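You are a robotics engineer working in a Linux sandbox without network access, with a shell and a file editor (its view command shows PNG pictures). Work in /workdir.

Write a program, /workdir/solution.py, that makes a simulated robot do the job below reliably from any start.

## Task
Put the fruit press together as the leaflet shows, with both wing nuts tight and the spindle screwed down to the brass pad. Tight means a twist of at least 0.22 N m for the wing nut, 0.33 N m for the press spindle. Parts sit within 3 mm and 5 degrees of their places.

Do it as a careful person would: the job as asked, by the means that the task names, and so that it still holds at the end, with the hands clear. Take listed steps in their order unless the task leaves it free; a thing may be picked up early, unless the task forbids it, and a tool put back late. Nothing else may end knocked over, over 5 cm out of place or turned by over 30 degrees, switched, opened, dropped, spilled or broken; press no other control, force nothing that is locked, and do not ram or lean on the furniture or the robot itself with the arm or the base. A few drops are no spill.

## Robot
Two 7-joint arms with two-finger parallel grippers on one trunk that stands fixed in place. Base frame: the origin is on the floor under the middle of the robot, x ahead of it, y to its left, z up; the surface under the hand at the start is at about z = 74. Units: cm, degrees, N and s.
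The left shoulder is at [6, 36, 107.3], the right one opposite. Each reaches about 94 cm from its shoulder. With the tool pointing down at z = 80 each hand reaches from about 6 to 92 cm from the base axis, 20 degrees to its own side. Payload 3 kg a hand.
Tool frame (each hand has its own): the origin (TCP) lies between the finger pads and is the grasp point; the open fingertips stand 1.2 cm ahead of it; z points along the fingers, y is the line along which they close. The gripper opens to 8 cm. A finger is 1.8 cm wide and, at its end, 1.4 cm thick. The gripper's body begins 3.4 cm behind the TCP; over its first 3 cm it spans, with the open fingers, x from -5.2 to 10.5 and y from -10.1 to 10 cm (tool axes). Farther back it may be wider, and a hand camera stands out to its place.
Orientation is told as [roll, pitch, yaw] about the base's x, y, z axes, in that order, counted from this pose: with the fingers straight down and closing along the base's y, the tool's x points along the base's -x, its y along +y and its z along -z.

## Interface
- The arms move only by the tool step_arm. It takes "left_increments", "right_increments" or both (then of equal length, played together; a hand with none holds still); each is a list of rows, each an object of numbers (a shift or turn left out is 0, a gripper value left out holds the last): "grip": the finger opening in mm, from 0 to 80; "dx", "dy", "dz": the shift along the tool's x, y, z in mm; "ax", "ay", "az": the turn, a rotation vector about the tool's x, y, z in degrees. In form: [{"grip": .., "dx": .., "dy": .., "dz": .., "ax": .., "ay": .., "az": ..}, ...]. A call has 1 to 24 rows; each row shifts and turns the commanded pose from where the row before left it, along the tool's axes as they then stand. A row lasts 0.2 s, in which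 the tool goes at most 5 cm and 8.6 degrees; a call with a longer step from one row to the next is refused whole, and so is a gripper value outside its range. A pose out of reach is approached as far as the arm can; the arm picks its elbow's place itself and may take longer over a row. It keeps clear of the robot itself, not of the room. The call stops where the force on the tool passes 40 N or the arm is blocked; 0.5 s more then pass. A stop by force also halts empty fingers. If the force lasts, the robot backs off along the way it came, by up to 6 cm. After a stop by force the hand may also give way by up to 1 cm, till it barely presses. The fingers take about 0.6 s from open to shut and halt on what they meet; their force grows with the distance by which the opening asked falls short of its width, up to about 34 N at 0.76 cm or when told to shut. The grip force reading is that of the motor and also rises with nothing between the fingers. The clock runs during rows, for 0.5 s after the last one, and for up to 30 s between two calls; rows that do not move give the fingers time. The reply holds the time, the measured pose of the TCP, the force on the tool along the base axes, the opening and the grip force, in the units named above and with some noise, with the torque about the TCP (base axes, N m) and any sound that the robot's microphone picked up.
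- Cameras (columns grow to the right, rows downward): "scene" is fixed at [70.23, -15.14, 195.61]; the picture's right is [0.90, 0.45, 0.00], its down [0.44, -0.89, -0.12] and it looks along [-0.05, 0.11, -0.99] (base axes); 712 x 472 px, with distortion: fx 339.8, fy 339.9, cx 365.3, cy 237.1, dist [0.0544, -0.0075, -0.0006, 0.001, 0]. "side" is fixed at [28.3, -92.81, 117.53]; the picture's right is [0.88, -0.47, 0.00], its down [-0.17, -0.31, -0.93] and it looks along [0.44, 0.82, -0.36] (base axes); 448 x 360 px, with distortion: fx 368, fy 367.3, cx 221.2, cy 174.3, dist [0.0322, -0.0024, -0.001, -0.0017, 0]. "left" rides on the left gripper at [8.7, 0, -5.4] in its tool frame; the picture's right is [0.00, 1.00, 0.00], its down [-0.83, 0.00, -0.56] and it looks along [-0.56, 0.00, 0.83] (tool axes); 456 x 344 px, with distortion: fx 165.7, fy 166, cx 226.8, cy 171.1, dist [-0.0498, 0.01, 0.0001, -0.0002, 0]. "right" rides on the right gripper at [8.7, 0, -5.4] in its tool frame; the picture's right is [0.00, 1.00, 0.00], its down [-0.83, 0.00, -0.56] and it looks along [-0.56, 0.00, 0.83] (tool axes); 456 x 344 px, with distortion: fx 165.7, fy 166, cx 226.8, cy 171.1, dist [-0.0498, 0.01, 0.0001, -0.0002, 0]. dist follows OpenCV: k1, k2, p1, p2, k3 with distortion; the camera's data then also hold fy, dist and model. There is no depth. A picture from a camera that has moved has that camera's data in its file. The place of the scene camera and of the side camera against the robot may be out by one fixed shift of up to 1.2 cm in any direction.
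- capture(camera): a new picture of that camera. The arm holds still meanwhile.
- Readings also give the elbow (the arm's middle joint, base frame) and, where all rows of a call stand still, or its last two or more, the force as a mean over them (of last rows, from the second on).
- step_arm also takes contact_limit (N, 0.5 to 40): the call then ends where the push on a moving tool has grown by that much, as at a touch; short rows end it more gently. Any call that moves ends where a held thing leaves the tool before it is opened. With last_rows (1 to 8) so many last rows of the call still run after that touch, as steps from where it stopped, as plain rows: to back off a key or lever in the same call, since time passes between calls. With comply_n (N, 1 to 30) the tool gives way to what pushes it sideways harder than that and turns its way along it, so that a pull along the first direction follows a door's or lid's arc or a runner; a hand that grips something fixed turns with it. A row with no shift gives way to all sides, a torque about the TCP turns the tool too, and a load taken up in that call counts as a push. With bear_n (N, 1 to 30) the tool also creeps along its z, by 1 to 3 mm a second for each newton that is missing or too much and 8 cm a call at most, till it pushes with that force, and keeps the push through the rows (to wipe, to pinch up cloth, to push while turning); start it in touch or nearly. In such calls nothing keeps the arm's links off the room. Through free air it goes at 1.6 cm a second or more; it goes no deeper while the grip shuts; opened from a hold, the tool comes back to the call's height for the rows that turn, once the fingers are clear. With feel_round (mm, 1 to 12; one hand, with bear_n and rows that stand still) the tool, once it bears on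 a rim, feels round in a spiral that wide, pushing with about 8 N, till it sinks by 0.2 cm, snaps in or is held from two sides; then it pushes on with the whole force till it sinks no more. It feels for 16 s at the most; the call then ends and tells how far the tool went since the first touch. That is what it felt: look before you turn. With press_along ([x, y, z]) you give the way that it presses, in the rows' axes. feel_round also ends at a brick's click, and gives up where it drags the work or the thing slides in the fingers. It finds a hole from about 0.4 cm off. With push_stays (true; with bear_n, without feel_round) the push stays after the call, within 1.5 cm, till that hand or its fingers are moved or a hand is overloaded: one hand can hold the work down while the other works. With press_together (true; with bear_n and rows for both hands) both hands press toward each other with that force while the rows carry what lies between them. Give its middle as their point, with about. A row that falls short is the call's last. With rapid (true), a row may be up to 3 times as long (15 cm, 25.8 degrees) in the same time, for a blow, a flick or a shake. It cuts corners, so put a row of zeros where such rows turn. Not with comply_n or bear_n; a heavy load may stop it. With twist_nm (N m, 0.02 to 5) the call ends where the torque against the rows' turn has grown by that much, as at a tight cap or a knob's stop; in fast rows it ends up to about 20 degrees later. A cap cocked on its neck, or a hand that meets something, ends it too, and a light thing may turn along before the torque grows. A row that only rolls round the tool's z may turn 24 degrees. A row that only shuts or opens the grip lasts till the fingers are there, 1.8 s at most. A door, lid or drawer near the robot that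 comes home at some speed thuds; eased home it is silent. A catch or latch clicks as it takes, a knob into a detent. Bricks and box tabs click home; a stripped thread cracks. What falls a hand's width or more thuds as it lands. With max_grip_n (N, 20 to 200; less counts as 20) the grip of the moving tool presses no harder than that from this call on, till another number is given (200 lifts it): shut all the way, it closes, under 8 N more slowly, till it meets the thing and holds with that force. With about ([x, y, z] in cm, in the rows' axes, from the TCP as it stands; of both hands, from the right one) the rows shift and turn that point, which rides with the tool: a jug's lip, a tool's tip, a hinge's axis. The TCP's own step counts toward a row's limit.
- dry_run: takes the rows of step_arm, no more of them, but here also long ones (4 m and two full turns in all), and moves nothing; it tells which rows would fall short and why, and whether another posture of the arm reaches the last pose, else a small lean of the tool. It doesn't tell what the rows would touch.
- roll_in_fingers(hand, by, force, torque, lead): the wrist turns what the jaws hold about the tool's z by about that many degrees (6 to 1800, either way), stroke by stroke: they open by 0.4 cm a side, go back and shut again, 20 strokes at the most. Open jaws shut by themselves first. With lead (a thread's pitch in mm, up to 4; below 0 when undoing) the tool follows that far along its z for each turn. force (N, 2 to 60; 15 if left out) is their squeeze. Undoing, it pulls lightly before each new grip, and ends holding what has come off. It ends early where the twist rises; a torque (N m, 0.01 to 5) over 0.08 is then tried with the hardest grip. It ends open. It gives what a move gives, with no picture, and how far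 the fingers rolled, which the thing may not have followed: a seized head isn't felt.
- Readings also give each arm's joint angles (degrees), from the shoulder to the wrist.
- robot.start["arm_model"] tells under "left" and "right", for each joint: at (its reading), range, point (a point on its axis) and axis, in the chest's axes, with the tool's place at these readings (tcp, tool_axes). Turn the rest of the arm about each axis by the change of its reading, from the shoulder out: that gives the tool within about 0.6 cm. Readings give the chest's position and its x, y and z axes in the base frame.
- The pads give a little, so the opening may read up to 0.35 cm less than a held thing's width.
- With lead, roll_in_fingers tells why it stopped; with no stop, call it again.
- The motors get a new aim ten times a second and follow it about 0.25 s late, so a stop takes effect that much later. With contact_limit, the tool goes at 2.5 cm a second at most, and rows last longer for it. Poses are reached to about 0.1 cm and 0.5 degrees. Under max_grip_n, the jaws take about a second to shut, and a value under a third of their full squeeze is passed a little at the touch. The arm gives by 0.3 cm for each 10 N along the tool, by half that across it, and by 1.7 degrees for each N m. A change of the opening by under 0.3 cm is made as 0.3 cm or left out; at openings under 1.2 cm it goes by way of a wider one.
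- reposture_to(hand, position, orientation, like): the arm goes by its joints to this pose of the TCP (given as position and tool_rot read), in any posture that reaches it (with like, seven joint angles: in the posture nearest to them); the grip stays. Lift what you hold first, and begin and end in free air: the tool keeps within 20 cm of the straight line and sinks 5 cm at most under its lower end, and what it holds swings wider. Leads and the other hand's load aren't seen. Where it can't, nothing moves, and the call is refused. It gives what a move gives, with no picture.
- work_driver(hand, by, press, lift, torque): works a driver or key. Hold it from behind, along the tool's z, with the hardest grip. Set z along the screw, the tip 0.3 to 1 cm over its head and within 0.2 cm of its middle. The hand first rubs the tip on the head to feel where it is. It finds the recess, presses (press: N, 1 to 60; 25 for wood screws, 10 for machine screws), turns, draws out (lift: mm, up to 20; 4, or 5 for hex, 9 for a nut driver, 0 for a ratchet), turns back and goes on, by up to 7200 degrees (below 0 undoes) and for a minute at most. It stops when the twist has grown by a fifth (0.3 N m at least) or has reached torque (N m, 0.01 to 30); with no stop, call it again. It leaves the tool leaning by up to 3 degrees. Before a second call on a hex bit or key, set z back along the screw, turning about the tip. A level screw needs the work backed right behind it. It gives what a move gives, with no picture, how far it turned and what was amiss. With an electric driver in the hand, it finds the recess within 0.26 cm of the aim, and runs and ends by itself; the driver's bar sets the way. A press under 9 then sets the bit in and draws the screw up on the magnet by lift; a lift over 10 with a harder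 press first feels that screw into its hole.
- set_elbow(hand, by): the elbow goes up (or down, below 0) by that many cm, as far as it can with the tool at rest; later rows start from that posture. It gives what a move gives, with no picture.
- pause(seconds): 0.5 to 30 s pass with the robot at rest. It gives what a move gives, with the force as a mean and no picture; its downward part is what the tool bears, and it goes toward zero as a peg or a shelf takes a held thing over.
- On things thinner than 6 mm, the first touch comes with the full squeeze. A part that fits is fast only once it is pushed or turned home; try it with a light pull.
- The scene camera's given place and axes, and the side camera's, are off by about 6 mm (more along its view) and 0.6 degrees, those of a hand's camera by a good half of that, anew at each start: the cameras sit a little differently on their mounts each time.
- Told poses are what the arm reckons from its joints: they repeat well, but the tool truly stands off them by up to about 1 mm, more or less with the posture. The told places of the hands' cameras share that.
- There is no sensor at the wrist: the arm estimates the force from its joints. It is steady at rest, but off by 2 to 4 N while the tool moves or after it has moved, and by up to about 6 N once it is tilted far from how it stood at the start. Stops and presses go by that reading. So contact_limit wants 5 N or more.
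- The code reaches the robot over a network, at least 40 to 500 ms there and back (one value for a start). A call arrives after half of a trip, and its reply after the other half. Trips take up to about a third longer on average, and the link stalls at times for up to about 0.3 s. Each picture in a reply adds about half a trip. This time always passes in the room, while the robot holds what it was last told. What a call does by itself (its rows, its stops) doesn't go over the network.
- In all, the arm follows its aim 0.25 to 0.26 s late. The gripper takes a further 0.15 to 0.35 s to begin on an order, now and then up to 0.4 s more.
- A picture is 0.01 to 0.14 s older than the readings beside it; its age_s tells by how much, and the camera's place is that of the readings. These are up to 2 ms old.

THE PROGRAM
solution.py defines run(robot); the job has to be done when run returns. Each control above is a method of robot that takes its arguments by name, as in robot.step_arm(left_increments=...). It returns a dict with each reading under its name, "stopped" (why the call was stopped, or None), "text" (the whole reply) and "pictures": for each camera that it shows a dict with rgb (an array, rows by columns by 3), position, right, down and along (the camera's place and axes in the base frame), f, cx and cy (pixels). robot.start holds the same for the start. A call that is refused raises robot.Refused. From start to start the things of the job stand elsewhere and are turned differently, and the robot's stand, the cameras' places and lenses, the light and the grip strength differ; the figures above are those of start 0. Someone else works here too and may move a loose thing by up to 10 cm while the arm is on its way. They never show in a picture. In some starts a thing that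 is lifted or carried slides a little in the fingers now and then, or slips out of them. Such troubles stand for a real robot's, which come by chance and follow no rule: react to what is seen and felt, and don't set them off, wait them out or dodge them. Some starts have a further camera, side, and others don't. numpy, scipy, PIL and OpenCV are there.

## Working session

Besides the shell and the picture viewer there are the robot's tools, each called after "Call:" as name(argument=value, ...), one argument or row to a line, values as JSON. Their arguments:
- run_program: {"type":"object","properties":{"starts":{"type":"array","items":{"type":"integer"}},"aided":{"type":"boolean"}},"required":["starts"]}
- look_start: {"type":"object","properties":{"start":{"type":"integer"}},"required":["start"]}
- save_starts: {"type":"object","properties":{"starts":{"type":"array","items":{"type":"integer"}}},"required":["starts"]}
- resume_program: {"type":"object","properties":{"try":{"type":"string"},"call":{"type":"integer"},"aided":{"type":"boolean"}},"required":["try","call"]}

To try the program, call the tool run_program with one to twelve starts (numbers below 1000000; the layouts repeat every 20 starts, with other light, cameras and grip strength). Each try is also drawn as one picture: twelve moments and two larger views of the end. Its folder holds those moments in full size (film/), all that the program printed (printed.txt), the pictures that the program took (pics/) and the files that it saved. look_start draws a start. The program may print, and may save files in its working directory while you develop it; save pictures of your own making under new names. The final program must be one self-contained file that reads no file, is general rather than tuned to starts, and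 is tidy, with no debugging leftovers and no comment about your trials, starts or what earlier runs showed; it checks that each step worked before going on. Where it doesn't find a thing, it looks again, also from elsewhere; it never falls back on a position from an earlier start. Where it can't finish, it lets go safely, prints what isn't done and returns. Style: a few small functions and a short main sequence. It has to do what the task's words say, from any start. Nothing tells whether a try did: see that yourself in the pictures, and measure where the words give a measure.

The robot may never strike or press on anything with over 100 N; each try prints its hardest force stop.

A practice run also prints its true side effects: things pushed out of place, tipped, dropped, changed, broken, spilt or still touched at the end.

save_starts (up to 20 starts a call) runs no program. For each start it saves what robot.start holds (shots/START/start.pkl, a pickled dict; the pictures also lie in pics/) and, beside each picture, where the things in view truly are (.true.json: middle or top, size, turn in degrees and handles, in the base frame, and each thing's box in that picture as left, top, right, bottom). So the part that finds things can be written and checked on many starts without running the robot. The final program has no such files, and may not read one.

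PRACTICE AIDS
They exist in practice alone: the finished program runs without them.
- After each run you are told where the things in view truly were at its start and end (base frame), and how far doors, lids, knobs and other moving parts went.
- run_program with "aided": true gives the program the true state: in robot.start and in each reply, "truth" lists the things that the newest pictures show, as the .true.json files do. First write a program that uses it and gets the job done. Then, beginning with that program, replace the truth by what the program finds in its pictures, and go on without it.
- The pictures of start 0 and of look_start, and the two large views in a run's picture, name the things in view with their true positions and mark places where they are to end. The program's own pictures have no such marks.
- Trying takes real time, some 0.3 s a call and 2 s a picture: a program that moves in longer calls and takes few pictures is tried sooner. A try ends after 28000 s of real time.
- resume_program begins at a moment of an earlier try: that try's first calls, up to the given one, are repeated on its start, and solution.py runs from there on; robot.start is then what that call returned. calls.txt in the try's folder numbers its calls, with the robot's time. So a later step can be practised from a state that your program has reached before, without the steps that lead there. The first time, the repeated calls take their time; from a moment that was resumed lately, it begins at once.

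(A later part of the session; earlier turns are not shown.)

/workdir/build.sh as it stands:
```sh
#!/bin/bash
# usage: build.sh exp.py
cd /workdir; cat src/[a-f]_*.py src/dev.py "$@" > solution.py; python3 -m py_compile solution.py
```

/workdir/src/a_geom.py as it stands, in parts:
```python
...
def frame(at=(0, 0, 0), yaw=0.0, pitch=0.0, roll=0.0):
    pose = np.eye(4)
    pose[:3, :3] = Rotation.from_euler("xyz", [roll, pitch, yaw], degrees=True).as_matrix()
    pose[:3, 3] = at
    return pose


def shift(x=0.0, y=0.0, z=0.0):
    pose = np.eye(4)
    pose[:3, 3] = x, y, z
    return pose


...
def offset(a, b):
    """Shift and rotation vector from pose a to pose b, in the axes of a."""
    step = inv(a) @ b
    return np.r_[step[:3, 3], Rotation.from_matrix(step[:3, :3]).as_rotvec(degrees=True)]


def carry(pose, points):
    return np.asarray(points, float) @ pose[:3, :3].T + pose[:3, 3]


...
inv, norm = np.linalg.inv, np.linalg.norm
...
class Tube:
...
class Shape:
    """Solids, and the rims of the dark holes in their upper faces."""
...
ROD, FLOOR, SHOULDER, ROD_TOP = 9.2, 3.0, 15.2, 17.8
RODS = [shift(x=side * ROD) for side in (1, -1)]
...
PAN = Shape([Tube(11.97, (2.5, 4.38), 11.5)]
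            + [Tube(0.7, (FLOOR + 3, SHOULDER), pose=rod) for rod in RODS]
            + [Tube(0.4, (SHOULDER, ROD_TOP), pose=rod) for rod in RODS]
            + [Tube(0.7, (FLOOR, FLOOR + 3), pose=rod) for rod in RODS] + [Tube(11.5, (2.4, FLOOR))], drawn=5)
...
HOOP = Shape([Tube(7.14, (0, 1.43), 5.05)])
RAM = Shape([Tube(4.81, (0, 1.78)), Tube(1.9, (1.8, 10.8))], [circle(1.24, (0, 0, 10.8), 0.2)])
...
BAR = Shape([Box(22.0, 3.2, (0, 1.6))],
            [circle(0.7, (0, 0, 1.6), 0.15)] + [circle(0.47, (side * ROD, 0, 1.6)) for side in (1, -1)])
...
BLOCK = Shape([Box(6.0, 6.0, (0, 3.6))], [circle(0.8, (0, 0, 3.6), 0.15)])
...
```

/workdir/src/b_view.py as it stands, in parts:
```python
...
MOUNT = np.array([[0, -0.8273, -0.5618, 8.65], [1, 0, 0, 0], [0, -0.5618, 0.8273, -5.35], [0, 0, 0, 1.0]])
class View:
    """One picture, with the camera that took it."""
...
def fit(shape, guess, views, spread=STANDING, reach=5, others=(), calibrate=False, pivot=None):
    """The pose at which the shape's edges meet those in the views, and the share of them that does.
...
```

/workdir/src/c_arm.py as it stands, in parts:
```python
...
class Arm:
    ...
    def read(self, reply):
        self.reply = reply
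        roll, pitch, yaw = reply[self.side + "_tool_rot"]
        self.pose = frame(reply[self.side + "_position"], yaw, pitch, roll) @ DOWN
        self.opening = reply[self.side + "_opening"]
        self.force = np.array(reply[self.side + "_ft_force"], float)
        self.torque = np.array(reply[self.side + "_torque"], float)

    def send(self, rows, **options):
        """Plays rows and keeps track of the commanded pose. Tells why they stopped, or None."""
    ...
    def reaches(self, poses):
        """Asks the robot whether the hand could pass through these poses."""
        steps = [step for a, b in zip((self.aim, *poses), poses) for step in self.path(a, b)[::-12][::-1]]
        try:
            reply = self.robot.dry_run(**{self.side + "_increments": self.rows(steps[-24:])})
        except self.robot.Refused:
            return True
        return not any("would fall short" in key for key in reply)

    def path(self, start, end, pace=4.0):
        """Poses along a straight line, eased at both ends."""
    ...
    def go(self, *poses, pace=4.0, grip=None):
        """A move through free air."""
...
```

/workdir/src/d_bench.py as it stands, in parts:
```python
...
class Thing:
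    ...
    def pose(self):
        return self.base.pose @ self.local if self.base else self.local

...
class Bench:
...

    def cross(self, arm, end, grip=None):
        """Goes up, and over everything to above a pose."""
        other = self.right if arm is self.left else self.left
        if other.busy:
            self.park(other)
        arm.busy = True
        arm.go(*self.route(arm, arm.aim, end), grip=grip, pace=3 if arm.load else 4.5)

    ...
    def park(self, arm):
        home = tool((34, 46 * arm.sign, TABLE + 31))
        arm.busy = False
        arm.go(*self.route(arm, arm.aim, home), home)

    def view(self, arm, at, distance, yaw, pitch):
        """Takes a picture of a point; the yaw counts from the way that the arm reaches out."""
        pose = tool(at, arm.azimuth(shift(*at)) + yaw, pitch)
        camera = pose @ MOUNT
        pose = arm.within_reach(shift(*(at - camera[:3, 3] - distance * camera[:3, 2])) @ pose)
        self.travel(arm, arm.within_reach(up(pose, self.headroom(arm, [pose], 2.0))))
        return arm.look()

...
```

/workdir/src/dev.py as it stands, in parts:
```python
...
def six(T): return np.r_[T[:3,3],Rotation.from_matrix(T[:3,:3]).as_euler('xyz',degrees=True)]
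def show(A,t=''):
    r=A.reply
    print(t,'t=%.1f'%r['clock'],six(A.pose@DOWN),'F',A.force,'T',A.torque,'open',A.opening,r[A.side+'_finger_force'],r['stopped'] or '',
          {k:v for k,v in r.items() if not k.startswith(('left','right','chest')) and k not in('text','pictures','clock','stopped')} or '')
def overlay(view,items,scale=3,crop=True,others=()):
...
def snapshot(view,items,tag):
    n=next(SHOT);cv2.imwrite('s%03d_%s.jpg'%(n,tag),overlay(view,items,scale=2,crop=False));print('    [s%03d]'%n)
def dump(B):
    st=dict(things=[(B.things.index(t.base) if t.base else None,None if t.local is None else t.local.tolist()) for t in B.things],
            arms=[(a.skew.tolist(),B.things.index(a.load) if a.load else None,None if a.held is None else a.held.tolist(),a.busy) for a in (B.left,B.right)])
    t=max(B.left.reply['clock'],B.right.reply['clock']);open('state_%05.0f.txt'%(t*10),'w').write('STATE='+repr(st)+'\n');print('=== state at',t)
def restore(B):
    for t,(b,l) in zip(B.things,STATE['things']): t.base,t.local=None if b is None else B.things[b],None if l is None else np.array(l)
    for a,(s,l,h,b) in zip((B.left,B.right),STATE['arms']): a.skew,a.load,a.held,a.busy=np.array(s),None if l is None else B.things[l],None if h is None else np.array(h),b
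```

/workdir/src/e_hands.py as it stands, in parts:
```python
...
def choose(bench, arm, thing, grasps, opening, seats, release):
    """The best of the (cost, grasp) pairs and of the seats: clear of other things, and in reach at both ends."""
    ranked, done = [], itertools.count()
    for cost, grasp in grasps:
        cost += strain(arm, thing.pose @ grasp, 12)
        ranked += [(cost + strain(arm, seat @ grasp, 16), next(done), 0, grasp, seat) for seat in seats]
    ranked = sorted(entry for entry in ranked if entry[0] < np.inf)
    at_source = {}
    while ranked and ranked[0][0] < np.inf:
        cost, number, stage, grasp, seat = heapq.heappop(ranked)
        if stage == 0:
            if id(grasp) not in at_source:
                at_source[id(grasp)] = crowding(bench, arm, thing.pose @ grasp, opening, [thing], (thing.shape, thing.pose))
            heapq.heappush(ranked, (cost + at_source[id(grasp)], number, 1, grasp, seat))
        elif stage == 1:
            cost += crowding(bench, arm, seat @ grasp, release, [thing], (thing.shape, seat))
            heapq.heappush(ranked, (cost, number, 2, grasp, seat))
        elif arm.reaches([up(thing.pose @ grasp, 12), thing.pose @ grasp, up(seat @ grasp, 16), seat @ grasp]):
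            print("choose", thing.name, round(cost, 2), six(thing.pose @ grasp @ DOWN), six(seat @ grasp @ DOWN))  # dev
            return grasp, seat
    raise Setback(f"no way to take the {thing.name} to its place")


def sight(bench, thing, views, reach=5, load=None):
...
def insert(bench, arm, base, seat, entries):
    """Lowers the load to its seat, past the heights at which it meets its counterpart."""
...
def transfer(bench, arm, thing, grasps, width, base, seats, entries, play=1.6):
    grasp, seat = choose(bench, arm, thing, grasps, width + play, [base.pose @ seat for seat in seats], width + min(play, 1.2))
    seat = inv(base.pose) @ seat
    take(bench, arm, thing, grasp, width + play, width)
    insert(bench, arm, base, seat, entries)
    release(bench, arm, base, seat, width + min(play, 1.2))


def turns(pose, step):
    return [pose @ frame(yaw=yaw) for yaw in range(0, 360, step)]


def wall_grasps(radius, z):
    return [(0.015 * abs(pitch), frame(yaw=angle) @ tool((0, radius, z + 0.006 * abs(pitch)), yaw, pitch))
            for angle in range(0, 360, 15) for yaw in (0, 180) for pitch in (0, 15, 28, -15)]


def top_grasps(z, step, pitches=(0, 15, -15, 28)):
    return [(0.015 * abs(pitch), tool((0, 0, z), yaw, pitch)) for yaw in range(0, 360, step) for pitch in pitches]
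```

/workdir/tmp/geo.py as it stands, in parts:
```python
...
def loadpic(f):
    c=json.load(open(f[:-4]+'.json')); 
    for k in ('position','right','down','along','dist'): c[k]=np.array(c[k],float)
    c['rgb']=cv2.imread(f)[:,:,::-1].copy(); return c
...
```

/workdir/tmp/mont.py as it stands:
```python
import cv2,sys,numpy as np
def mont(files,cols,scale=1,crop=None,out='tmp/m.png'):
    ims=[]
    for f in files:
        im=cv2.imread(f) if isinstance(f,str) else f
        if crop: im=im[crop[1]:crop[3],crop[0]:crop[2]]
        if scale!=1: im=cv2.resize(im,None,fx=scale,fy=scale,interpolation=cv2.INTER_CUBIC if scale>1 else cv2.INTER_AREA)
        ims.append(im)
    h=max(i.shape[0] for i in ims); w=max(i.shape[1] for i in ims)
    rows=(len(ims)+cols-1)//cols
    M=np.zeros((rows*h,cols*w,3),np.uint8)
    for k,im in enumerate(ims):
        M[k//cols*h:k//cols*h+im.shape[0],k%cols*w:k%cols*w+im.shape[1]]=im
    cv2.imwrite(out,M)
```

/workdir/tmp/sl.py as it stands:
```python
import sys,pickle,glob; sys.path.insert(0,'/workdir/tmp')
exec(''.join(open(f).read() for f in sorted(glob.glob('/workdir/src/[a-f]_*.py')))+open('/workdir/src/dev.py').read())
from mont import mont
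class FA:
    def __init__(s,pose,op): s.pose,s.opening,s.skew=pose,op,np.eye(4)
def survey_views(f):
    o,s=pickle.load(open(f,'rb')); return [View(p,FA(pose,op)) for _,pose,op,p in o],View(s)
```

Call:
run_program(
  starts=[16],
)

```text
start 16: the program ran to its end; ended at 486 s after 402 calls; force stops 0; side effects: none; picture: runs/010_start16/film.png
truly, at the start (base frame, cm): press pan middle [54.5, 3.4, 82.9], turned -93.0 degrees; socket ring middle [60.3, 31.1, 75.0], turned -111.0 degrees; oak stave middle [33.5, 47.3, 79.6], turned -95.0 degrees; oak stave middle [33.1, 42.7, 79.6], turned -95.0 degrees; oak stave middle [32.7, 38.2, 79.6], turned -95.0 degrees; oak stave middle [32.2, 33.6, 79.6], turned -95.0 degrees; oak stave middle [31.8, 29.0, 79.6], turned -95.0 degrees; oak stave middle [31.4, 24.4, 79.6], turned -95.0 degrees; oak stave middle [39.5, 46.8, 79.6], turned -95.0 degrees; oak stave middle [39.1, 42.2, 79.6], turned -95.0 degrees; oak stave middle [38.6, 37.6, 79.6], turned -95.0 degrees; oak stave middle [38.2, 33.0, 79.6], turned -95.0 degrees; oak stave middle [37.8, 28.5, 79.6], turned -95.0 degrees; oak stave middle [37.4, 23.9, 79.6], turned -95.0 degrees; top hoop middle [60.9, -18.1, 74.7], turned -177.0 degrees; beech ram middle [56.1, -42.7, 79.4], turned 171.0 degrees
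truly, at the end (base frame, cm): press pan middle [54.5, 3.4, 82.9], turned -93.0 degrees; socket ring middle [55.6, 3.4, 78.0], turned -93.0 degrees; oak stave middle [57.4, 9.2, 82.4], turned -18.0 degrees; oak stave middle [61.4, 4.7, 82.4], turned -78.0 degrees; oak stave middle [59.6, -1.0, 82.4], turned -138.0 degrees; oak stave middle [53.8, -2.3, 82.4], turned 163.0 degrees; oak stave middle [49.8, 2.2, 82.4], turned -78.0 degrees; oak stave middle [51.5, 7.9, 82.4], turned -138.0 degrees; oak stave middle [60.0, 7.5, 82.4], turned -48.0 degrees; oak stave middle [61.3, 1.6, 82.4], turned -108.0 degrees; oak stave middle [56.9, -2.4, 82.4], turned 12.0 degrees; oak stave middle [51.2, -0.6, 82.4], turned -48.0 degrees; oak stave middle [49.9, 5.3, 82.4], turned -108.0 degrees; oak stave middle [54.3, 9.3, 82.4], turned -167.0 degrees; top hoop middle [60.9, -18.1, 74.7], turned -177.0 degrees; beech ram middle [56.1, -42.7, 79.4], turned 171.0 degrees
     0.   -47.74]
  sight rack [-0.01  0.06 -0.    0.    0.   -0.08] 0.85
  sight rack [ 0.11 -0.02 -0.01  0.    0.   -0.  ] 0.83
  shut t=433.0 [ 39.45  46.8   84.23   0.     0.4  -95.4 ] F [-0.5  0.7  0. ] T [-0.23 -0.08  0.02] open 0.94 25.9  
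  held [-0.14 -0.05 -0.02 -0.13  0.33 -0.03] 0.92
  sight ring [-0.02  0.04 -0.05  0.    0.   -0.03] 0.69
  held [-0.02  0.04  0.04 -0.1  -1.25  0.03] 0.88
  sight ring [ 0.01 -0.06  0.03  0.    0.   -0.16] 0.61
    [s025]
  miss [-0.16  0.13 -0.08 -0.04  1.22  0.16]
  held [-0.07  0.01  0.03  0.21  0.78  0.02] 0.96
  sight ring [-0.01 -0.    0.    0.    0.    0.1 ] 0.62
    [s026]
  miss [ 0.07  0.1  -0.02  0.18 -0.77  0.04]
  lowered, -0.06 left t=449.9 [ 59.87   7.54  87.03   0.     0.6  -47.5 ] F [-0.8 -0.9  0.3] T [-0.03 -0.22  0.  ] open 0.94 25.6 stopped in row 5 (left hand): the force on the tool changed by as much as was asked; the commanded pose now lies on the row's line, as far along as the tool got {'stopped in row 5 (left hand)': "the force on the tool changed by as much as was asked; the commanded pose now lies on the row's line, as far along as the tool got"}
  stands [-0.09  0.09 -0.17  0.17 -0.01 -0.2 ] 0.99
    [s027]
choose stave 1.04 [ 33.5   47.39  84.13  -0.    15.   -95.58] [ 57.46   9.13  86.94  -0.    15.   -17.83]
  sight rack [-0.49 -0.03 -0.01  0.    0.    0.1 ] 0.87
  sight rack [-0.11  0.    0.02  0.    0.    0.02] 0.81
  shut t=464.6 [ 33.52  46.8   84.12   0.3   15.1  -95.2 ] F [-0.3  0.  -0.8] T [-0.15 -0.22  0.02] open 0.94 26.2  
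  held [ 0.33 -0.03  0.05  0.3   1.05  0.05] 0.91
  sight ring [ 0.01  0.04 -0.03  0.    0.    0.36] 0.67
  held [ 0.11  0.01  0.11 -0.06  0.27 -0.  ] 1.0
  sight ring [ 0.04 -0.01  0.04  0.    0.   -0.42] 0.59
    [s028]
  miss [ 0.25 -0.01 -0.14  0.05 -0.42  0.4 ]
  held [-0.07  0.02  0.03 -0.12 -0.08  0.01] 1.0
  sight ring [ 0.02  0.01  0.02  0.    0.   -0.08] 0.58
    [s029]
  miss [-0.1  -0.02 -0.13 -0.06  0.16 -0.06]
  lowered, -0.14 left t=481.9 [ 57.78   9.05  86.91   0.5   13.8  -17.7 ] F [-1.3 -0.9  1.2] T [-0.03 -0.17 -0.04] open 0.94 26.6 stopped in row 5 (left hand): the force on the tool changed by as much as was asked; the commanded pose now lies on the row's line, as far along as the tool got {'stopped in row 5 (left hand)': "the force on the tool changed by as much as was asked; the commanded pose now lies on the row's line, as far along as the tool got"}
  stands [-0.04  0.04 -0.25  0.12 -0.71 -0.09] 1.0
    [s030]
=== state at 486.1
```

```bash
cd /workdir; sed -i "s/r\['stopped'\] or '',/(r['stopped'] or '')[:60],/; s/and k not in('text','pictures','clock','stopped')}/and k not in('text','pictures','clock','stopped') and not k.startswith('stopped')}/" src/dev.py; grep -v '\[s0' runs/010_start16/printed.txt | cut -c1-150 | sed -n '12,75p'; grep -c miss runs/010_start16/printed.txt; grep lowered runs/010_start16/printed.txt | cut -c1-30 | tr '\n' ' '; python3 -c "
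import sys; sys.path.insert(0,'tmp')
from mont import mont
mont(['runs/010_start16/s028_up.jpg','runs/010_start16/s030_stands.jpg'],2,scale=0.7,out='tmp/a.png')"
```

```text
spot nut [34.    3.33 74.    0.    0.   35.  ] 1.03
calibrate [ 45.18 -23.69  73.96   0.     0.   103.18] 0.8855670103092783 [-0.17 -0.1  -0.01 -0.08 -0.03  0.08]
calibrate [60.27 31.11 74.06  0.    0.   68.96] 0.9467046379170057 [-0.32  0.03  0.3   0.04 -0.19  0.07]
=== state at 92.2
choose ring 0.54 [ 54.19  30.15  75.56   0.     0.   -81.04] [ 50.12   0.73  78.51   0.     0.   -62.81]
  sight ring [-0.02  0.01  0.01  0.    0.    0.  ] 0.97
  sight ring [ 0.02 -0.01  0.03  0.    0.    0.02] 0.95
  shut t=102.9 [ 54.19  30.14  75.64  -0.     0.1  -81.1 ] F [-1.6  0.6  0.1] T [ 0.15 -0.32  0.01] open 2.19 25.6  
  held [-0.01 -0.01  0.04 -0.01  0.02 -0.07] 0.98
  sight pan [0.21 0.   0.06 0.   0.   0.31] 0.8
  held [-0.02 -0.01  0.   -0.01  0.02  0.01] 0.99
  sight pan [0.02 0.02 0.04 0.   0.   0.21] 0.76
  miss [ 0.   -0.02  0.02 -0.15  0.22 -0.45]
  lowered, 12.71 left t=115.6 [ 50.19   0.46  91.4   -0.1    0.2  -62.5 ] F [ 1.2  1.  -3.4] T [-0.26  0.1   0.02] open 2.19 25.9  
  held [ 0.02 -0.01 -0.01  0.02 -0.03  0.09] 0.97
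  sight pan [-0.03 -0.01  0.01  0.    0.   -0.04] 0.8
  miss [ 0.02 -0.02  0.    0.14 -0.03 -0.01]
  lowered, -0.00 left t=127.4 [ 50.17   0.48  78.67  -0.     0.1  -62.5 ] F [-0.5 -1.  -2.1] T [-0.01 -0.09  0.09] open 2.19 26.3 stopped in row 8 (le
  stands [-0.07 -0.03 -0.03 -0.03  0.02 -0.1 ] 0.99
=== state at 131.5
choose stave 0.91 [ 37.28  24.33  84.24   0.    28.   -95.12] [  54.27    9.19   87.12    0.     28.   -167.34]
  sight rack [-0.42 -0.13 -0.06  0.    0.   -0.41] 0.81
  sight rack [ 0.04 -0.04 -0.05  0.    0.   -0.02] 0.75
  shut t=142.6 [ 37.33  23.94  84.16   0.3   27.9  -95.3 ] F [-2.5 -1.3  0.2] T [ 0.08 -0.47 -0.13] open 0.99 26.1  
  held [-0.16 -0.08  0.03  0.25 -0.13 -0.03] 0.91
  sight ring [ 0.01 -0.01  0.01  0.    0.   -0.13] 0.96
  held [-0.09  0.03  0.   -0.33  0.27 -0.15] 0.96
  sight ring [-0.04  0.01 -0.03  0.    0.    0.02] 0.98
  miss [-0.03 -0.14 -0.05 -0.42 -0.34 -0.02]
  lowered, -0.31 left t=155.8 [  54.52    9.15   86.96    0.1    27.8  -167.4 ] F [-0.7  0.9  5.5] T [ 0.04 -0.1  -0.03] open 0.99 26.0  
  stands [-0.07  0.02 -0.07  0.23  1.3   0.24] 0.99
choose stave 0.46 [ 31.36  24.5   84.13   0.     0.   -95.55] [  51.53    7.73   87.1     0.      0.   -137.45]
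  sight rack [-0.09 -0.01  0.01  0.    0.    0.08] 0.61
  sight rack [ 0.   -0.    0.01  0.    0.   -0.06] 0.68
  shut t=171.4 [ 31.36  24.33  84.2    0.    -0.3  -95.7 ] F [-1.  -1.   0.9] T [-0.02 -0.15  0.08] open 0.94 26.2  
  held [-0.13 -0.02  0.01 -0.29  0.13 -0.01] 0.97
  sight ring [-0.   -0.02 -0.01  0.    0.   -0.31] 0.88
  held [-0.   -0.01  0.01  0.01  0.02 -0.  ] 1.0
  sight ring [ 0.    0.   -0.    0.    0.    0.04] 0.93
  miss [ 0.05 -0.01 -0.02 -0.17 -0.04 -0.01]
  lowered, -0.16 left t=184.4 [  51.62    7.72   87.     -0.1    -0.4  -137.9 ] F [0.2 0.1 1.9] T [-0.1  -0.07 -0.17] open 0.94 26.4 stopped in row 5 
  stands [ 0.02 -0.1  -0.13 -0.96  0.3  -0.86] 0.93
choose stave 0.07 [ 37.78  28.4   84.15   0.     0.   -95.54] [  49.89    5.14   87.09    0.      0.   -107.72]
  sight rack [ 0.    0.07 -0.    0.    0.    0.26] 0.8
  sight rack [-0.04 -0.02 -0.02  0.    0.   -0.24] 0.68
  shut t=197.5 [ 37.76  28.38  84.09   0.     0.2  -95.4 ] F [-0.6  0.   0.4] T [-0.16 -0.22 -0.03] open 0.94 26.3  
  held [-0.08 -0.04 -0.01  0.03  0.17 -0.03] 0.93
  sight ring [ 0.01 -0.02  0.    0.    0.   -0.24] 0.85
  held [-0.03  0.01 -0.01 -0.08 -0.14  0.01] 0.77
  sight ring [-0.01 -0.04 -0.01  0.    0.   -0.04] 0.78
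  miss [-0.01  0.05 -0.05  0.14  0.08 -0.02]
  lowered, -0.16 left t=210.3 [  50.06    5.24   86.88   -0.2     0.1  -107.9 ] F [-2.3 -0.4  2.2] T [-0.04 -0.31  0.05] open 0.94 26.6 stopped in row
  stands [ 0.01  0.05 -0.18 -0.08  0.16 -0.09] 0.83
choose stave 0.04 [ 31.76  28.95  84.12   0.     0.   -95.53] [ 49.8    2.06  87.08   0.     0.   -77.99]
  sight rack [ 0.04 -0.04  0.04  0.    0.   -0.02] 0.64
  sight rack [-0.03  0.01 -0.01  0.    0.    0.06] 0.74
  shut t=223.6 [ 31.82  28.98  84.16   0.1    0.1  -95.5 ] F [0.  0.3 0.5] T [-0.19 -0.06  0.03] open 0.94 26.1  
  held [-0.14 -0.03  0.02  0.05  0.36 -0.02] 0.99
  sight ring [ 0.03  0.05 -0.01  0.    0.    0.05] 0.81
  held [ 0.   -0.02  0.   -0.17 -0.17 -0.01] 1.0
  sight ring [-0.01 -0.05 -0.05  0.    0.   -0.09] 0.74
  miss [ 0.12  0.06  0.01 -0.22 -0.09 -0.04]
  lowered, -0.10 left t=236.7 [ 49.82   2.24  86.96   0.1   -0.1  -78.1 ] F [-0.7 -0.4  0.8] T [-0.07 -0.12  0.1 ] open 0.94 25.5 stopped in row 6 (le
  stands [ 0.06  0.11 -0.05  0.5   0.79 -0.08] 0.83
18
  lowered, 12.71 left t=115.6    lowered, -0.00 left t=127.4    lowered, -0.31 left t=155.8    lowered, -0.16 left t=184.4    lowered, -0.16 left t=210.3    lowered, -0.10 left t=236.7    lowered, -0.08 left t=263.4    lowered, -0.30 left t=292.8    lowered, -0.13 left t=326.4    lowered, -0.06 left t=357.3    lowered, -0.07 left t=388.2    lowered, -0.05 left t=418.5    lowered, -0.06 left t=449.9    lowered, -0.14 left t=481.9  
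```

View /workdir/tmp/a.png

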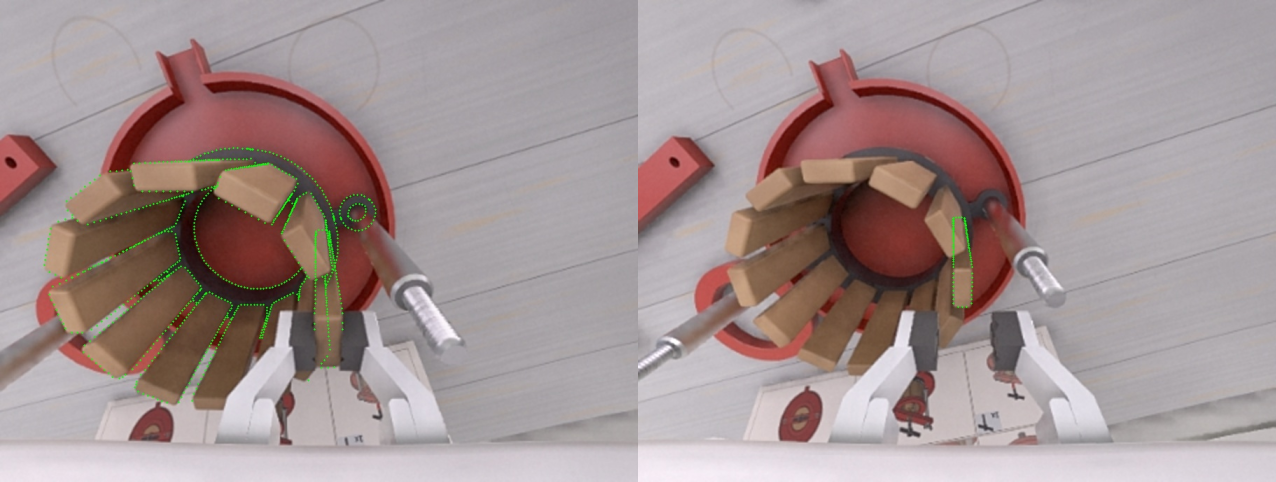

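```bash
cd /workdir && tail -2 runs/010_start16/calls.txt; ls runs/010_start16/state*; cat > tmp/m7.py <<'E'
def run(robot):
    B=Bench(robot);L,R=B.left,B.right;restore(B)
    transfer(B,R,B.hoop,wall_grasps(6.1,1.45),2.1,B.ring,turns(shift(z=9.4),15),[1.0],2.2)
    R.send([{}]);dump(B)
    transfer(B,R,B.ram,top_grasps(10.1,15),3.8,B.ring,turns(np.eye(4),15),[10.9,2.0],1.6)
    R.send([{}]);dump(B)
    V=[B.view(R,carry(B.ram.pose,(0,0,10.8)),d,y,p) for d,y,p in ((11,0,30),(10,0,0),(10,90,10))]
    for v in V: snapshot(v,[(RAM,B.ram.pose)],'ram')
    for r in RODS:
        for y,p in((0,30),(90,0)):
            v=B.view(R,carry(B.pan.pose@r,(0,0,17.8)),10,y,p);snapshot(v,[(PAN,B.pan.pose)],'rod')
    R.send([{}]);dump(B)
E
./build.sh runs/010_start16/state_04861.txt tmp/m7.py
```

```text
401 485.2 s capture
402 486.1 s step_arm
runs/010_start16/state_00922.txt
runs/010_start16/state_01315.txt
runs/010_start16/state_04861.txt
```

Call:
resume_program(
  try="runs/010_start16",
  call=402,
)

```text
start 16: the program crashed; ended at 559 s after 1057 calls; force stops 0; side effects: none; picture: runs/011_start16/film.png
truly, at the start (base frame, cm): press pan middle [54.5, 3.4, 82.9], turned -93.0 degrees; socket ring middle [60.3, 31.1, 75.0], turned -111.0 degrees; oak stave middle [33.5, 47.3, 79.6], turned -95.0 degrees; oak stave middle [33.1, 42.7, 79.6], turned -95.0 degrees; oak stave middle [32.7, 38.2, 79.6], turned -95.0 degrees; oak stave middle [32.2, 33.6, 79.6], turned -95.0 degrees; oak stave middle [31.8, 29.0, 79.6], turned -95.0 degrees; oak stave middle [31.4, 24.4, 79.6], turned -95.0 degrees; oak stave middle [39.5, 46.8, 79.6], turned -95.0 degrees; oak stave middle [39.1, 42.2, 79.6], turned -95.0 degrees; oak stave middle [38.6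, 37.6, 79.6], turned -95.0 degrees; oak stave middle [38.2, 33.0, 79.6], turned -95.0 degrees; oak stave middle [37.8, 28.5, 79.6], turned -95.0 degrees; oak stave middle [37.4, 23.9, 79.6], turned -95.0 degrees; top hoop middle [60.9, -18.1, 74.7], turned -177.0 degrees; beech ram middle [56.1, -42.7, 79.4], turned 171.0 degrees
truly, at the end (base frame, cm): press pan middle [54.5, 3.4, 82.9], turned -93.0 degrees; socket ring middle [55.6, 3.4, 78.0], turned -93.0 degrees; oak stave middle [57.4, 9.2, 82.4], turned -18.0 degrees; oak stave middle [61.4, 4.7, 82.4], turned -78.0 degrees; oak stave middle [59.6, -1.0, 82.4], turned -138.0 degrees; oak stave middle [53.8, -2.3, 82.4], turned 163.0 degrees; oak stave middle [49.8, 2.2, 82.4], turned -78.0 degrees; oak stave middle [51.5, 7.9, 82.4], turned -138.0 degrees; oak stave middle [60.0, 7.5, 82.4], turned -48.0 degrees; oak stave middle [61.3, 1.6, 82.4], turned -108.0 degrees; oak stave middle [56.9, -2.4, 82.4], turned 12.0 degrees; oak stave middle [51.2, -0.6, 82.4], turned -48.0 degrees; oak stave middle [49.9, 5.3, 82.4], turned -108.0 degrees; oak stave middle [54.3, 9.3, 82.4], turned -167.0 degrees; top hoop middle [60.9, -18.1, 74.7], turned -177.0 degrees; beech ram middle [56.1, -42.7, 79.4], turned 171.0 degrees
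Traceback (most recent call last):
  File "solution.py", line 963, in run
    transfer(B,R,B.hoop,wall_grasps(6.1,1.45),2.1,B.ring,turns(shift(z=9.4),15),[1.0],2.2)
    ~~~~~~~~^^^^^^^^^^^^^^^^^^^^^^^^^^^^^^^^^^^^^^^^^^^^^^^^^^^^^^^^^^^^^^^^^^^^^^^^^^^^^^
  File "solution.py", line 909, in transfer
    grasp, seat = choose(bench, arm, thing, grasps, width + play, [base.pose @ seat for seat in seats], width + min(play, 1.2))
                  ~~~~~~^^^^^^^^^^^^^^^^^^^^^^^^^^^^^^^^^^^^^^^^^^^^^^^^^^^^^^^^^^^^^^^^^^^^^^^^^^^^^^^^^^^^^^^^^^^^^^^^^^^^^^^
  File "solution.py", line 812, in choose
    raise Setback(f"no way to take the {thing.name} to its place")
<run_path>.Setback: no way to take the hoop to its place
```

```bash
cd /workdir && python3 - <<'E'
s=open('src/d_bench.py').read()
s=s.replace('''        other = self.right if arm is self.left else self.left
        if other.busy:
            self.park(other)
        arm.busy = True
        arm.go(''','''        self.call(arm)
        arm.go(''').replace('''    def cross(self''','''    def call(self, arm):
        """Takes the other arm out of the way."""
        other = self.right if arm is self.left else self.left
        if other.busy:
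            self.park(other)
        arm.busy = True

    def cross(self''')
open('src/d_bench.py','w').write(s)
s=open('src/e_hands.py').read()
s=s.replace('''    ranked, done = [], itertools.count()
''','''    bench.call(arm)
    ranked, done, refusals = [], itertools.count(), 0
''').replace("while ranked and ranked[0][0] < np.inf:","while ranked and ranked[0][0] < np.inf and refusals < 60:").replace('''            return grasp, seat
''','''            return grasp, seat
        else:
            refusals += 1
''')
open('src/e_hands.py','w').write(s)
s=open('src/c_arm.py').read()
s=s.replace('''        return not any("would fall''','''        if any("would fall short" in key for key in reply): print("dry", reply["text"][:300])  # dev
        return not any("would fall''')
open('src/c_arm.py','w').write(s)
E
./build.sh runs/010_start16/state_04861.txt tmp/m7.py
```

```text
(no output)
```

Call:
resume_program(
  try="runs/010_start16",
  call=402,
)

```text
start 16: the program ran to its end; ended at 617 s after 99 calls; force stops 0; side effects: none; picture: runs/012_start16/film.png
truly, at the start (base frame, cm): press pan middle [54.5, 3.4, 82.9], turned -93.0 degrees; socket ring middle [60.3, 31.1, 75.0], turned -111.0 degrees; oak stave middle [33.5, 47.3, 79.6], turned -95.0 degrees; oak stave middle [33.1, 42.7, 79.6], turned -95.0 degrees; oak stave middle [32.7, 38.2, 79.6], turned -95.0 degrees; oak stave middle [32.2, 33.6, 79.6], turned -95.0 degrees; oak stave middle [31.8, 29.0, 79.6], turned -95.0 degrees; oak stave middle [31.4, 24.4, 79.6], turned -95.0 degrees; oak stave middle [39.5, 46.8, 79.6], turned -95.0 degrees; oak stave middle [39.1, 42.2, 79.6], turned -95.0 degrees; oak stave middle [38.6, 37.6, 79.6], turned -95.0 degrees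; oak stave middle [38.2, 33.0, 79.6], turned -95.0 degrees; oak stave middle [37.8, 28.5, 79.6], turned -95.0 degrees; oak stave middle [37.4, 23.9, 79.6], turned -95.0 degrees; top hoop middle [60.9, -18.1, 74.7], turned -177.0 degrees; beech ram middle [56.1, -42.7, 79.4], turned 171.0 degrees
truly, at the end (base frame, cm): press pan middle [54.5, 3.4, 82.9], turned -93.0 degrees; socket ring middle [55.6, 3.4, 78.0], turned -93.0 degrees; oak stave middle [57.5, 9.2, 82.4], turned -18.0 degrees; oak stave middle [61.5, 4.7, 82.4], turned -78.0 degrees; oak stave middle [59.7, -1.0, 82.4], turned -139.0 degrees; oak stave middle [53.8, -2.3, 82.4], turned 163.0 degrees; oak stave middle [49.8, 2.2, 82.4], turned -78.0 degrees; oak stave middle [51.5, 7.9, 82.4], turned -138.0 degrees; oak stave middle [60.1, 7.5, 82.4], turned -48.0 degrees; oak stave middle [61.3, 1.6, 82.4], turned -108.0 degrees; oak stave middle [56.9, -2.4, 82.4], turned 12.0 degrees; oak stave middle [51.2, -0.6, 82.4], turned -47.0 degrees; oak stave middle [49.9, 5.3, 82.4], turned -108.0 degrees; oak stave middle [54.3, 9.3, 82.4], turned -168.0 degrees; top hoop middle [55.7, 3.6, 87.0], turned -151.0 degrees; beech ram middle [55.6, 3.5, 82.4], turned 168.0 degrees
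 0.3   0.2  87.3 ] F [0.  0.  0.7] T [-0.05 -0.07 -0.05] open 2.22 26.1 stopped in row 4 (right hand): the force on the tool changed 
  stands [ 0.01  0.02 -0.08  0.   -0.19  0.  ] 0.96
    [s001]
=== state at 521.4
choose ram 0.66 [ 56.   -42.33  84.1    0.     0.    45.  ] [55.61  3.44 86.98  0.    0.   42.14]
  sight ram [ 0.01 -0.42 -0.02  0.    0.    0.  ] 0.85
  sight ram [ 0.02  0.03 -0.03  0.    0.    0.  ] 0.86
  shut t=544.9 [ 55.96 -42.72  84.06   0.2   -0.3   44.9 ] F [-0.6 -0.1  0.1] T [ 0.01 -0.01 -0.16] open 3.78 26.2  
  held [ 0.01 -0.06 -0.05  0.13  0.18  0.  ] 0.95
  sight ring [-0.01  0.02 -0.01  0.    0.   -0.45] 0.72
  held [-0.01  0.04 -0.02  0.08  0.   -0.  ] 0.94
  sight ring [ 0.    0.02 -0.01  0.    0.    0.54] 0.77
    [s002]
  miss [ 0.01  0.    0.15  0.15 -0.16 -0.44]
  lowered, 2.62 left t=562.0 [55.61  3.46 89.51  0.4  -0.7  42.2 ] F [-0.4 -1.  -0.8] T [ 0.17  0.01 -0.08] open 3.78 26.1  
  held [ 0.05 -0.03 -0.02  0.04  0.35  0.  ] 0.96
  sight ring [ 0.03 -0.06 -0.02  0.    0.    0.01] 0.63
    [s003]
  miss [-0.04 -0.03  0.2  -0.12  0.06  0.06]
  lowered, 1.98 left t=566.2 [55.62  3.56 88.84  0.4  -0.7  42.2 ] F [-2.  -1.6 -0.8] T [ 0.14 -0.05 -0.05] open 3.78 25.8 stopped in row 4 (right hand): the force on the tool changed 
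  held [-0.02  0.02  0.   -0.   -0.01  0.  ] 0.96
  sight ring [ 0.02  0.   -0.01  0.    0.    0.05] 0.63
    [s004]
  miss [ 0.01 -0.01 -0.   -0.12  0.05  0.  ]
  lowered, 1.90 left t=570.4 [55.59  3.46 88.74  0.6  -1.1  42.2 ] F [-1.1 -0.6 -2.7] T [-0.02 -0.2  -0.06] open 3.78 25.8 stopped in row 4 (right hand): the force on the tool changed 
  held [-0.02 -0.    0.01 -0.    0.09  0.  ] 0.95
  sight ring [-0.   -0.    0.    0.    0.    0.09] 0.62
    [s005]
  miss [-0.01  0.01  0.03 -0.18  0.12 -0.09]
  lowered, 1.90 left t=574.6 [55.73  3.47 88.76  0.4  -0.6  42.2 ] F [-1.7 -0.6 -2.5] T [-0.08 -0.2   0.08] open 3.78 26.0 stopped in row 4 (right hand): the force on the tool changed 
  held [ 0.06  0.01  0.02 -0.01 -0.   -0.  ] 0.96
  sight ring [-0.01  0.01 -0.02  0.    0.   -0.15] 0.62
    [s006]
  miss [ 0.    0.05  0.04  0.25 -0.02  0.07]
  lowered, 0.17 left t=580.7 [55.61  3.45 87.03  0.3  -1.   42.1 ] F [-0.8  0.7 -1.4] T [ 0.09 -0.1  -0.04] open 3.78 25.8 stopped in row 7 (right hand): the force on the tool changed 
  stands [-0.15 -0.06  0.16 -0.52  0.48 -0.  ] 0.91
    [s007]
=== state at 584.9
    [s008]
    [s009]
    [s010]
    [s011]
    [s012]
    [s013]
    [s014]
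=== state at 616.9
```

```bash
cd /workdir && head -14 runs/012_start16/printed.txt | cut -c1-160; grep -n capture runs/012_start16/calls.txt | tail -2; tail -1 runs/012_start16/calls.txt; python3 -c "
import sys,glob; sys.path.insert(0,'tmp')
from mont import mont
f=sorted(glob.glob('runs/012_start16/s0*.jpg'))
mont([f[k] for k in (1,4,8,9,11,12)],3,scale=0.65,crop=(130,60,830,600),out='tmp/a.png')"
```

```text
choose hoop 0.01 [ 55.38 -14.95  75.45   0.     0.    60.  ] [49.49  3.8  87.82  0.    0.   87.03]
  sight hoop [ 0.12 -0.24  0.01  0.    0.    0.  ] 0.9
  sight hoop [0.04 0.05 0.01 0.   0.   0.  ] 0.95
  shut t=504.8 [ 55.55 -15.18  75.4    0.2    0.2   59.9 ] F [-1.7  0.2 -0.2] T [ 0.09 -0.01 -0.11] open 2.22 25.7  
  held [ 0.16  0.08  0.01  0.   -0.06  0.03] 0.95
  sight ring [-0.13 -0.03 -0.08  0.    0.    0.11] 0.66
  held [-0.01 -0.    0.01  0.14  0.03 -0.  ] 0.92
  sight ring [ 0.09 -0.01 -0.    0.    0.    0.  ] 0.65
    [s000]
  miss [-0.07  0.   -0.02  0.06  0.03  0.23]
  lowered, -0.08 left t=517.2 [49.61  3.91 87.6   0.3   0.2  87.3 ] F [0.  0.  0.7] T [-0.05 -0.07 -0.05] open 2.22 26.1 stopped in row 4 (right hand): the forc
  stands [ 0.01  0.02 -0.08  0.   -0.19  0.  ] 0.96
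    [s001]
=== state at 521.4
497:497 611.3 s capture
500:500 616.1 s capture
501 616.9 s step_arm
```

View /workdir/tmp/a.png

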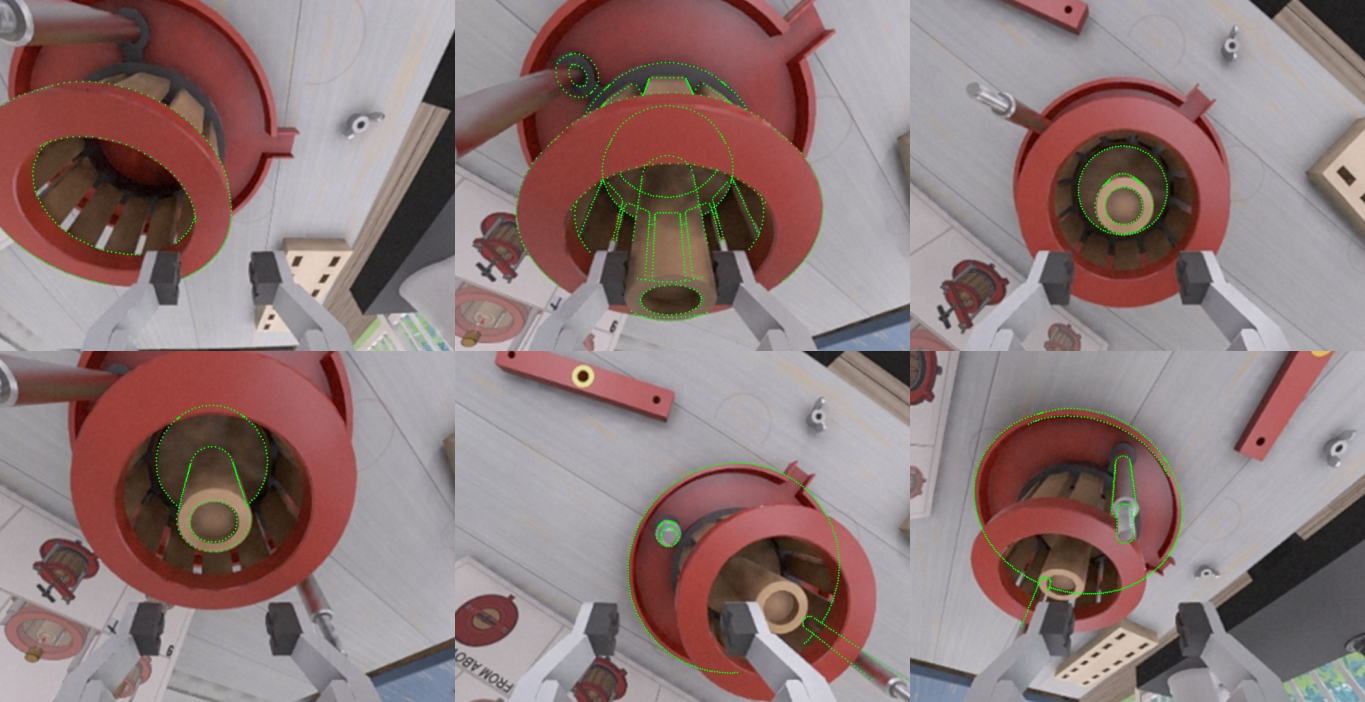

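```bash
cd /workdir && cat > tmp/k1.py <<'E'
exec(open('tmp/sl.py').read())
import geo
print(pickle.load(open('tmp/heR.pkl','rb')),pickle.load(open('tmp/heL.pkl','rb')))
def runviews(run,side,op=8.0):
    A=FA(np.eye(4),op);out=[]
    for f in sorted(glob.glob(f'runs/{run}/pics/*{side}.png')):
        c=geo.loadpic(f);v=View(c);A.pose=v.told@inv(MOUNT);out.append((f,View(c,A)))
    return A,out
if __name__=='__main__':
    A,V=runviews('010_start16','right');print([f[-14:] for f,v in V]);V=[v for f,v in V]
    for name,sh,g,vs in (('bar',BAR,frame((45.2,-23.7,74),103.2),V[-4:]),('bar all',BAR,frame((45.2,-23.7,74),103.2),V[-8:]),('hoop',HOOP,frame((60.9,-18.1,74)),V[-8:]),('block',BLOCK,frame((35.45,-40.5,74)),V[-8:])):
        A.skew=np.eye(4);p,q=fit(sh,g,vs,reach=8,calibrate=True);print(name,six(p),q,offset(np.eye(4),A.skew))
    A.skew=np.eye(4);p,q=fit(BAR,frame((45.2,-23.7,74),103.2),V[-4:],reach=8,calibrate=True)
    mont([overlay(v,[(BAR,p)],scale=2) for v in V[-4:]],2,out='tmp/a.png')
E
python3 tmp/k1.py
```

```text
{'hx': np.float64(-0.1934429678774712), 'hy': np.float64(-0.16689158942004056), 'hz': np.float64(0.12440332025449008), 'ha': np.float64(-0.24174391586507554), 'hb': np.float64(-0.03442947125669604), 'hc': np.float64(-0.0357692864991069)} {'x': np.float64(60.276822091788105), 'y': np.float64(31.108090948191837), 'z': np.float64(76.05390927623533), 'yaw': np.float64(-111.34346706890875), 'rs': np.float64(5.986827350821469), 't': np.float64(1.0223412439094863), 'w': np.float64(2.415729645516411), 'ro': np.float64(7.2169730530972), 'ri': np.float64(5.068258716163839), 're': np.float64(9.172744558012043), 'ze': np.float64(74.83723946208092), 'rh': np.float64(0.8046085250788234), 'reo': np.float64(1.3822683012737325), 'hx': np.float64(-0.262870944494759),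 'hy': np.float64(0.010443485212095621), 'hz': np.float64(0.3473267361258655), 'ha': np.float64(0.0006668910455851081), 'hb': np.float64(-0.3923048206647245), 'hc': np.float64(0.3055992155150125), 'az': 0}
['/000_right.png', '/005_right.png', '/008_right.png', '/012_right.png', '/015_right.png', '/034_right.png', '/039_right.png', '/043_right.png', '/047_right.png']
bar [ 45.18 -23.69  73.96   0.     0.   103.18] 0.8855670103092783 [-0.17 -0.1  -0.01 -0.08 -0.03  0.08]
bar all [ 45.18 -23.69  73.95   0.     0.   103.36] 0.9084065244667503 [-0.18 -0.14 -0.01 -0.22  0.01 -0.06]
hoop [ 60.82 -18.21  73.99   0.     0.    -0.06] 0.9651880965749579 [-0.18 -0.13  0.03 -0.22  0.04 -0.06]
block [ 35.32 -40.65  73.93   0.     0.    -0.31] 0.8472468916518651 [-0.12 -0.19 -0.03 -0.13 -0.18 -0.13]
```

View /workdir/tmp/a.png

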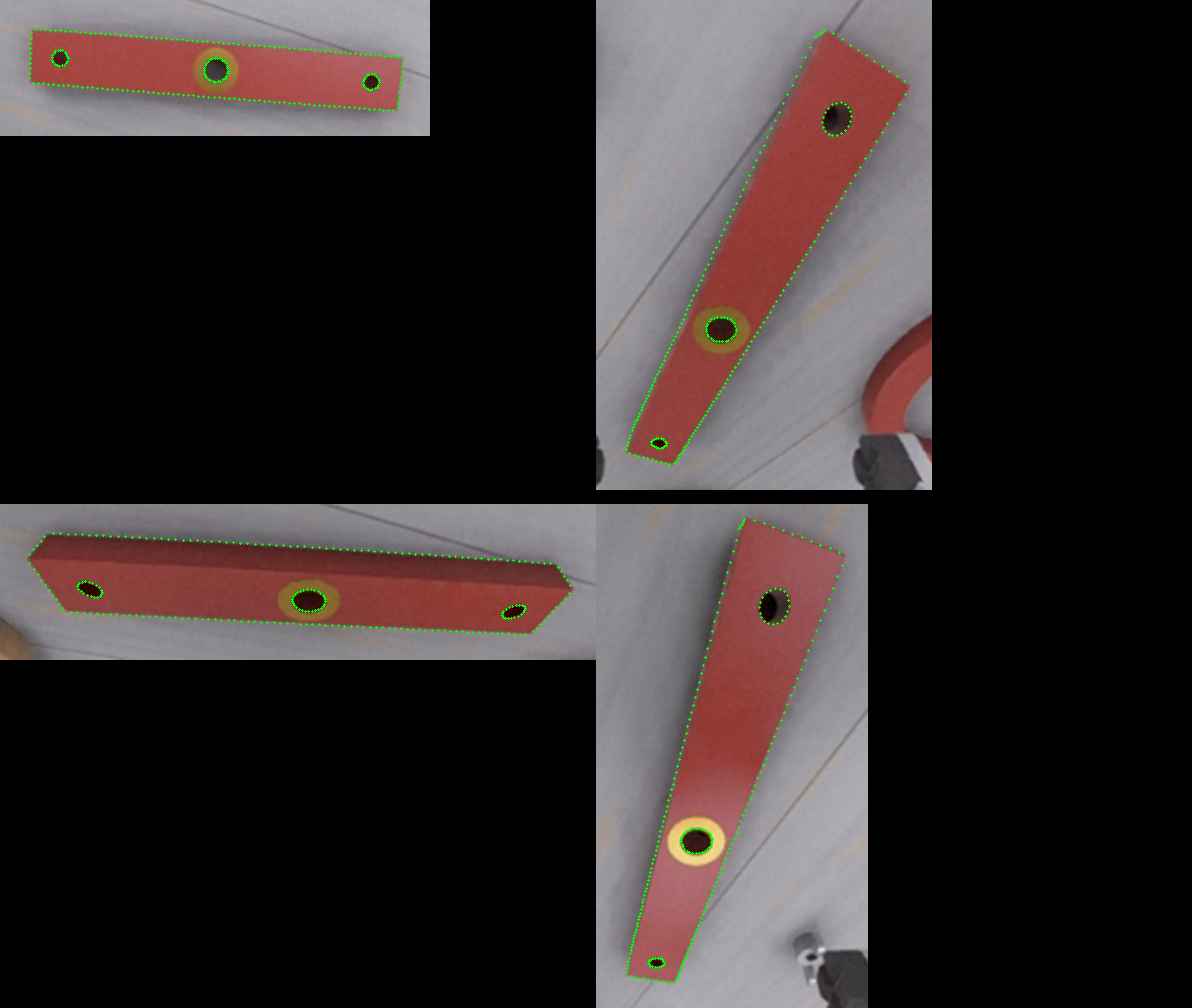

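```bash
cd /workdir && cat > tmp/k2.py <<'E'
__name__='x';exec(open('tmp/k1.py').read().replace("print(pickle","(pickle"))
exec(open('runs/012_start16/state_06169.txt').read())
A,V=runviews('012_start16','right',5.0);V=[v for f,v in V][-7:];A.skew=np.array(STATE['arms'][1][0])
pan=np.array(STATE['things'][0][1]);print(six(pan))
TIP=Shape([Tube(0.7,(13.9,SHOULDER)),Tube(0.4,(SHOULDER,ROD_TOP))]);ims=[]
oth=[(HOOP,pan@shift(z=12.35))]
for r in RODS:
    p,q=fit(TIP,pan@r,V,(.5,.5,.2,0,0,0),4,oth);print('all',offset(pan@r,p),q)
    for v in V:
        p1,q=fit(TIP,p,[v],(.5,.5,.01,0,0,0),3,oth);print('   ',offset(p,p1)[:2],round(q,2))
        if q>0: 
            im=overlay(v,[(TIP,p)],scale=4,others=oth);ims.append(im[:260,:260])
mont(ims[:10],5,out='tmp/a.png')
E
python3 tmp/k2.py
```

```text
[ 55.59   3.34  74.12   0.     0.   -92.34]
all [ 0.01 -0.07 -0.3   0.    0.    0.  ] 0.5714285714285714
    [-0.06  0.01] 0.58
    [-0.01 -0.02] 0.43
    [-0.  0.] 0.52
    [-0.03  0.08] 0.58
    [ 0.   -0.01] 0.68
    [0.04 0.01] 0.62
    [ 0. -0.] 0.0
all [ 0.07  0.09 -0.19  0.    0.    0.  ] 0.5365853658536586
    [-0.  0.] 0.0
    [-0.1  -0.06] 0.6
    [-0.  0.] 0.0
    [-0.04  0.06] 0.56
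    [-0.  0.] 0.0
    [ 0.03 -0.08] 0.66
    [0.07 0.08] 0.62
```

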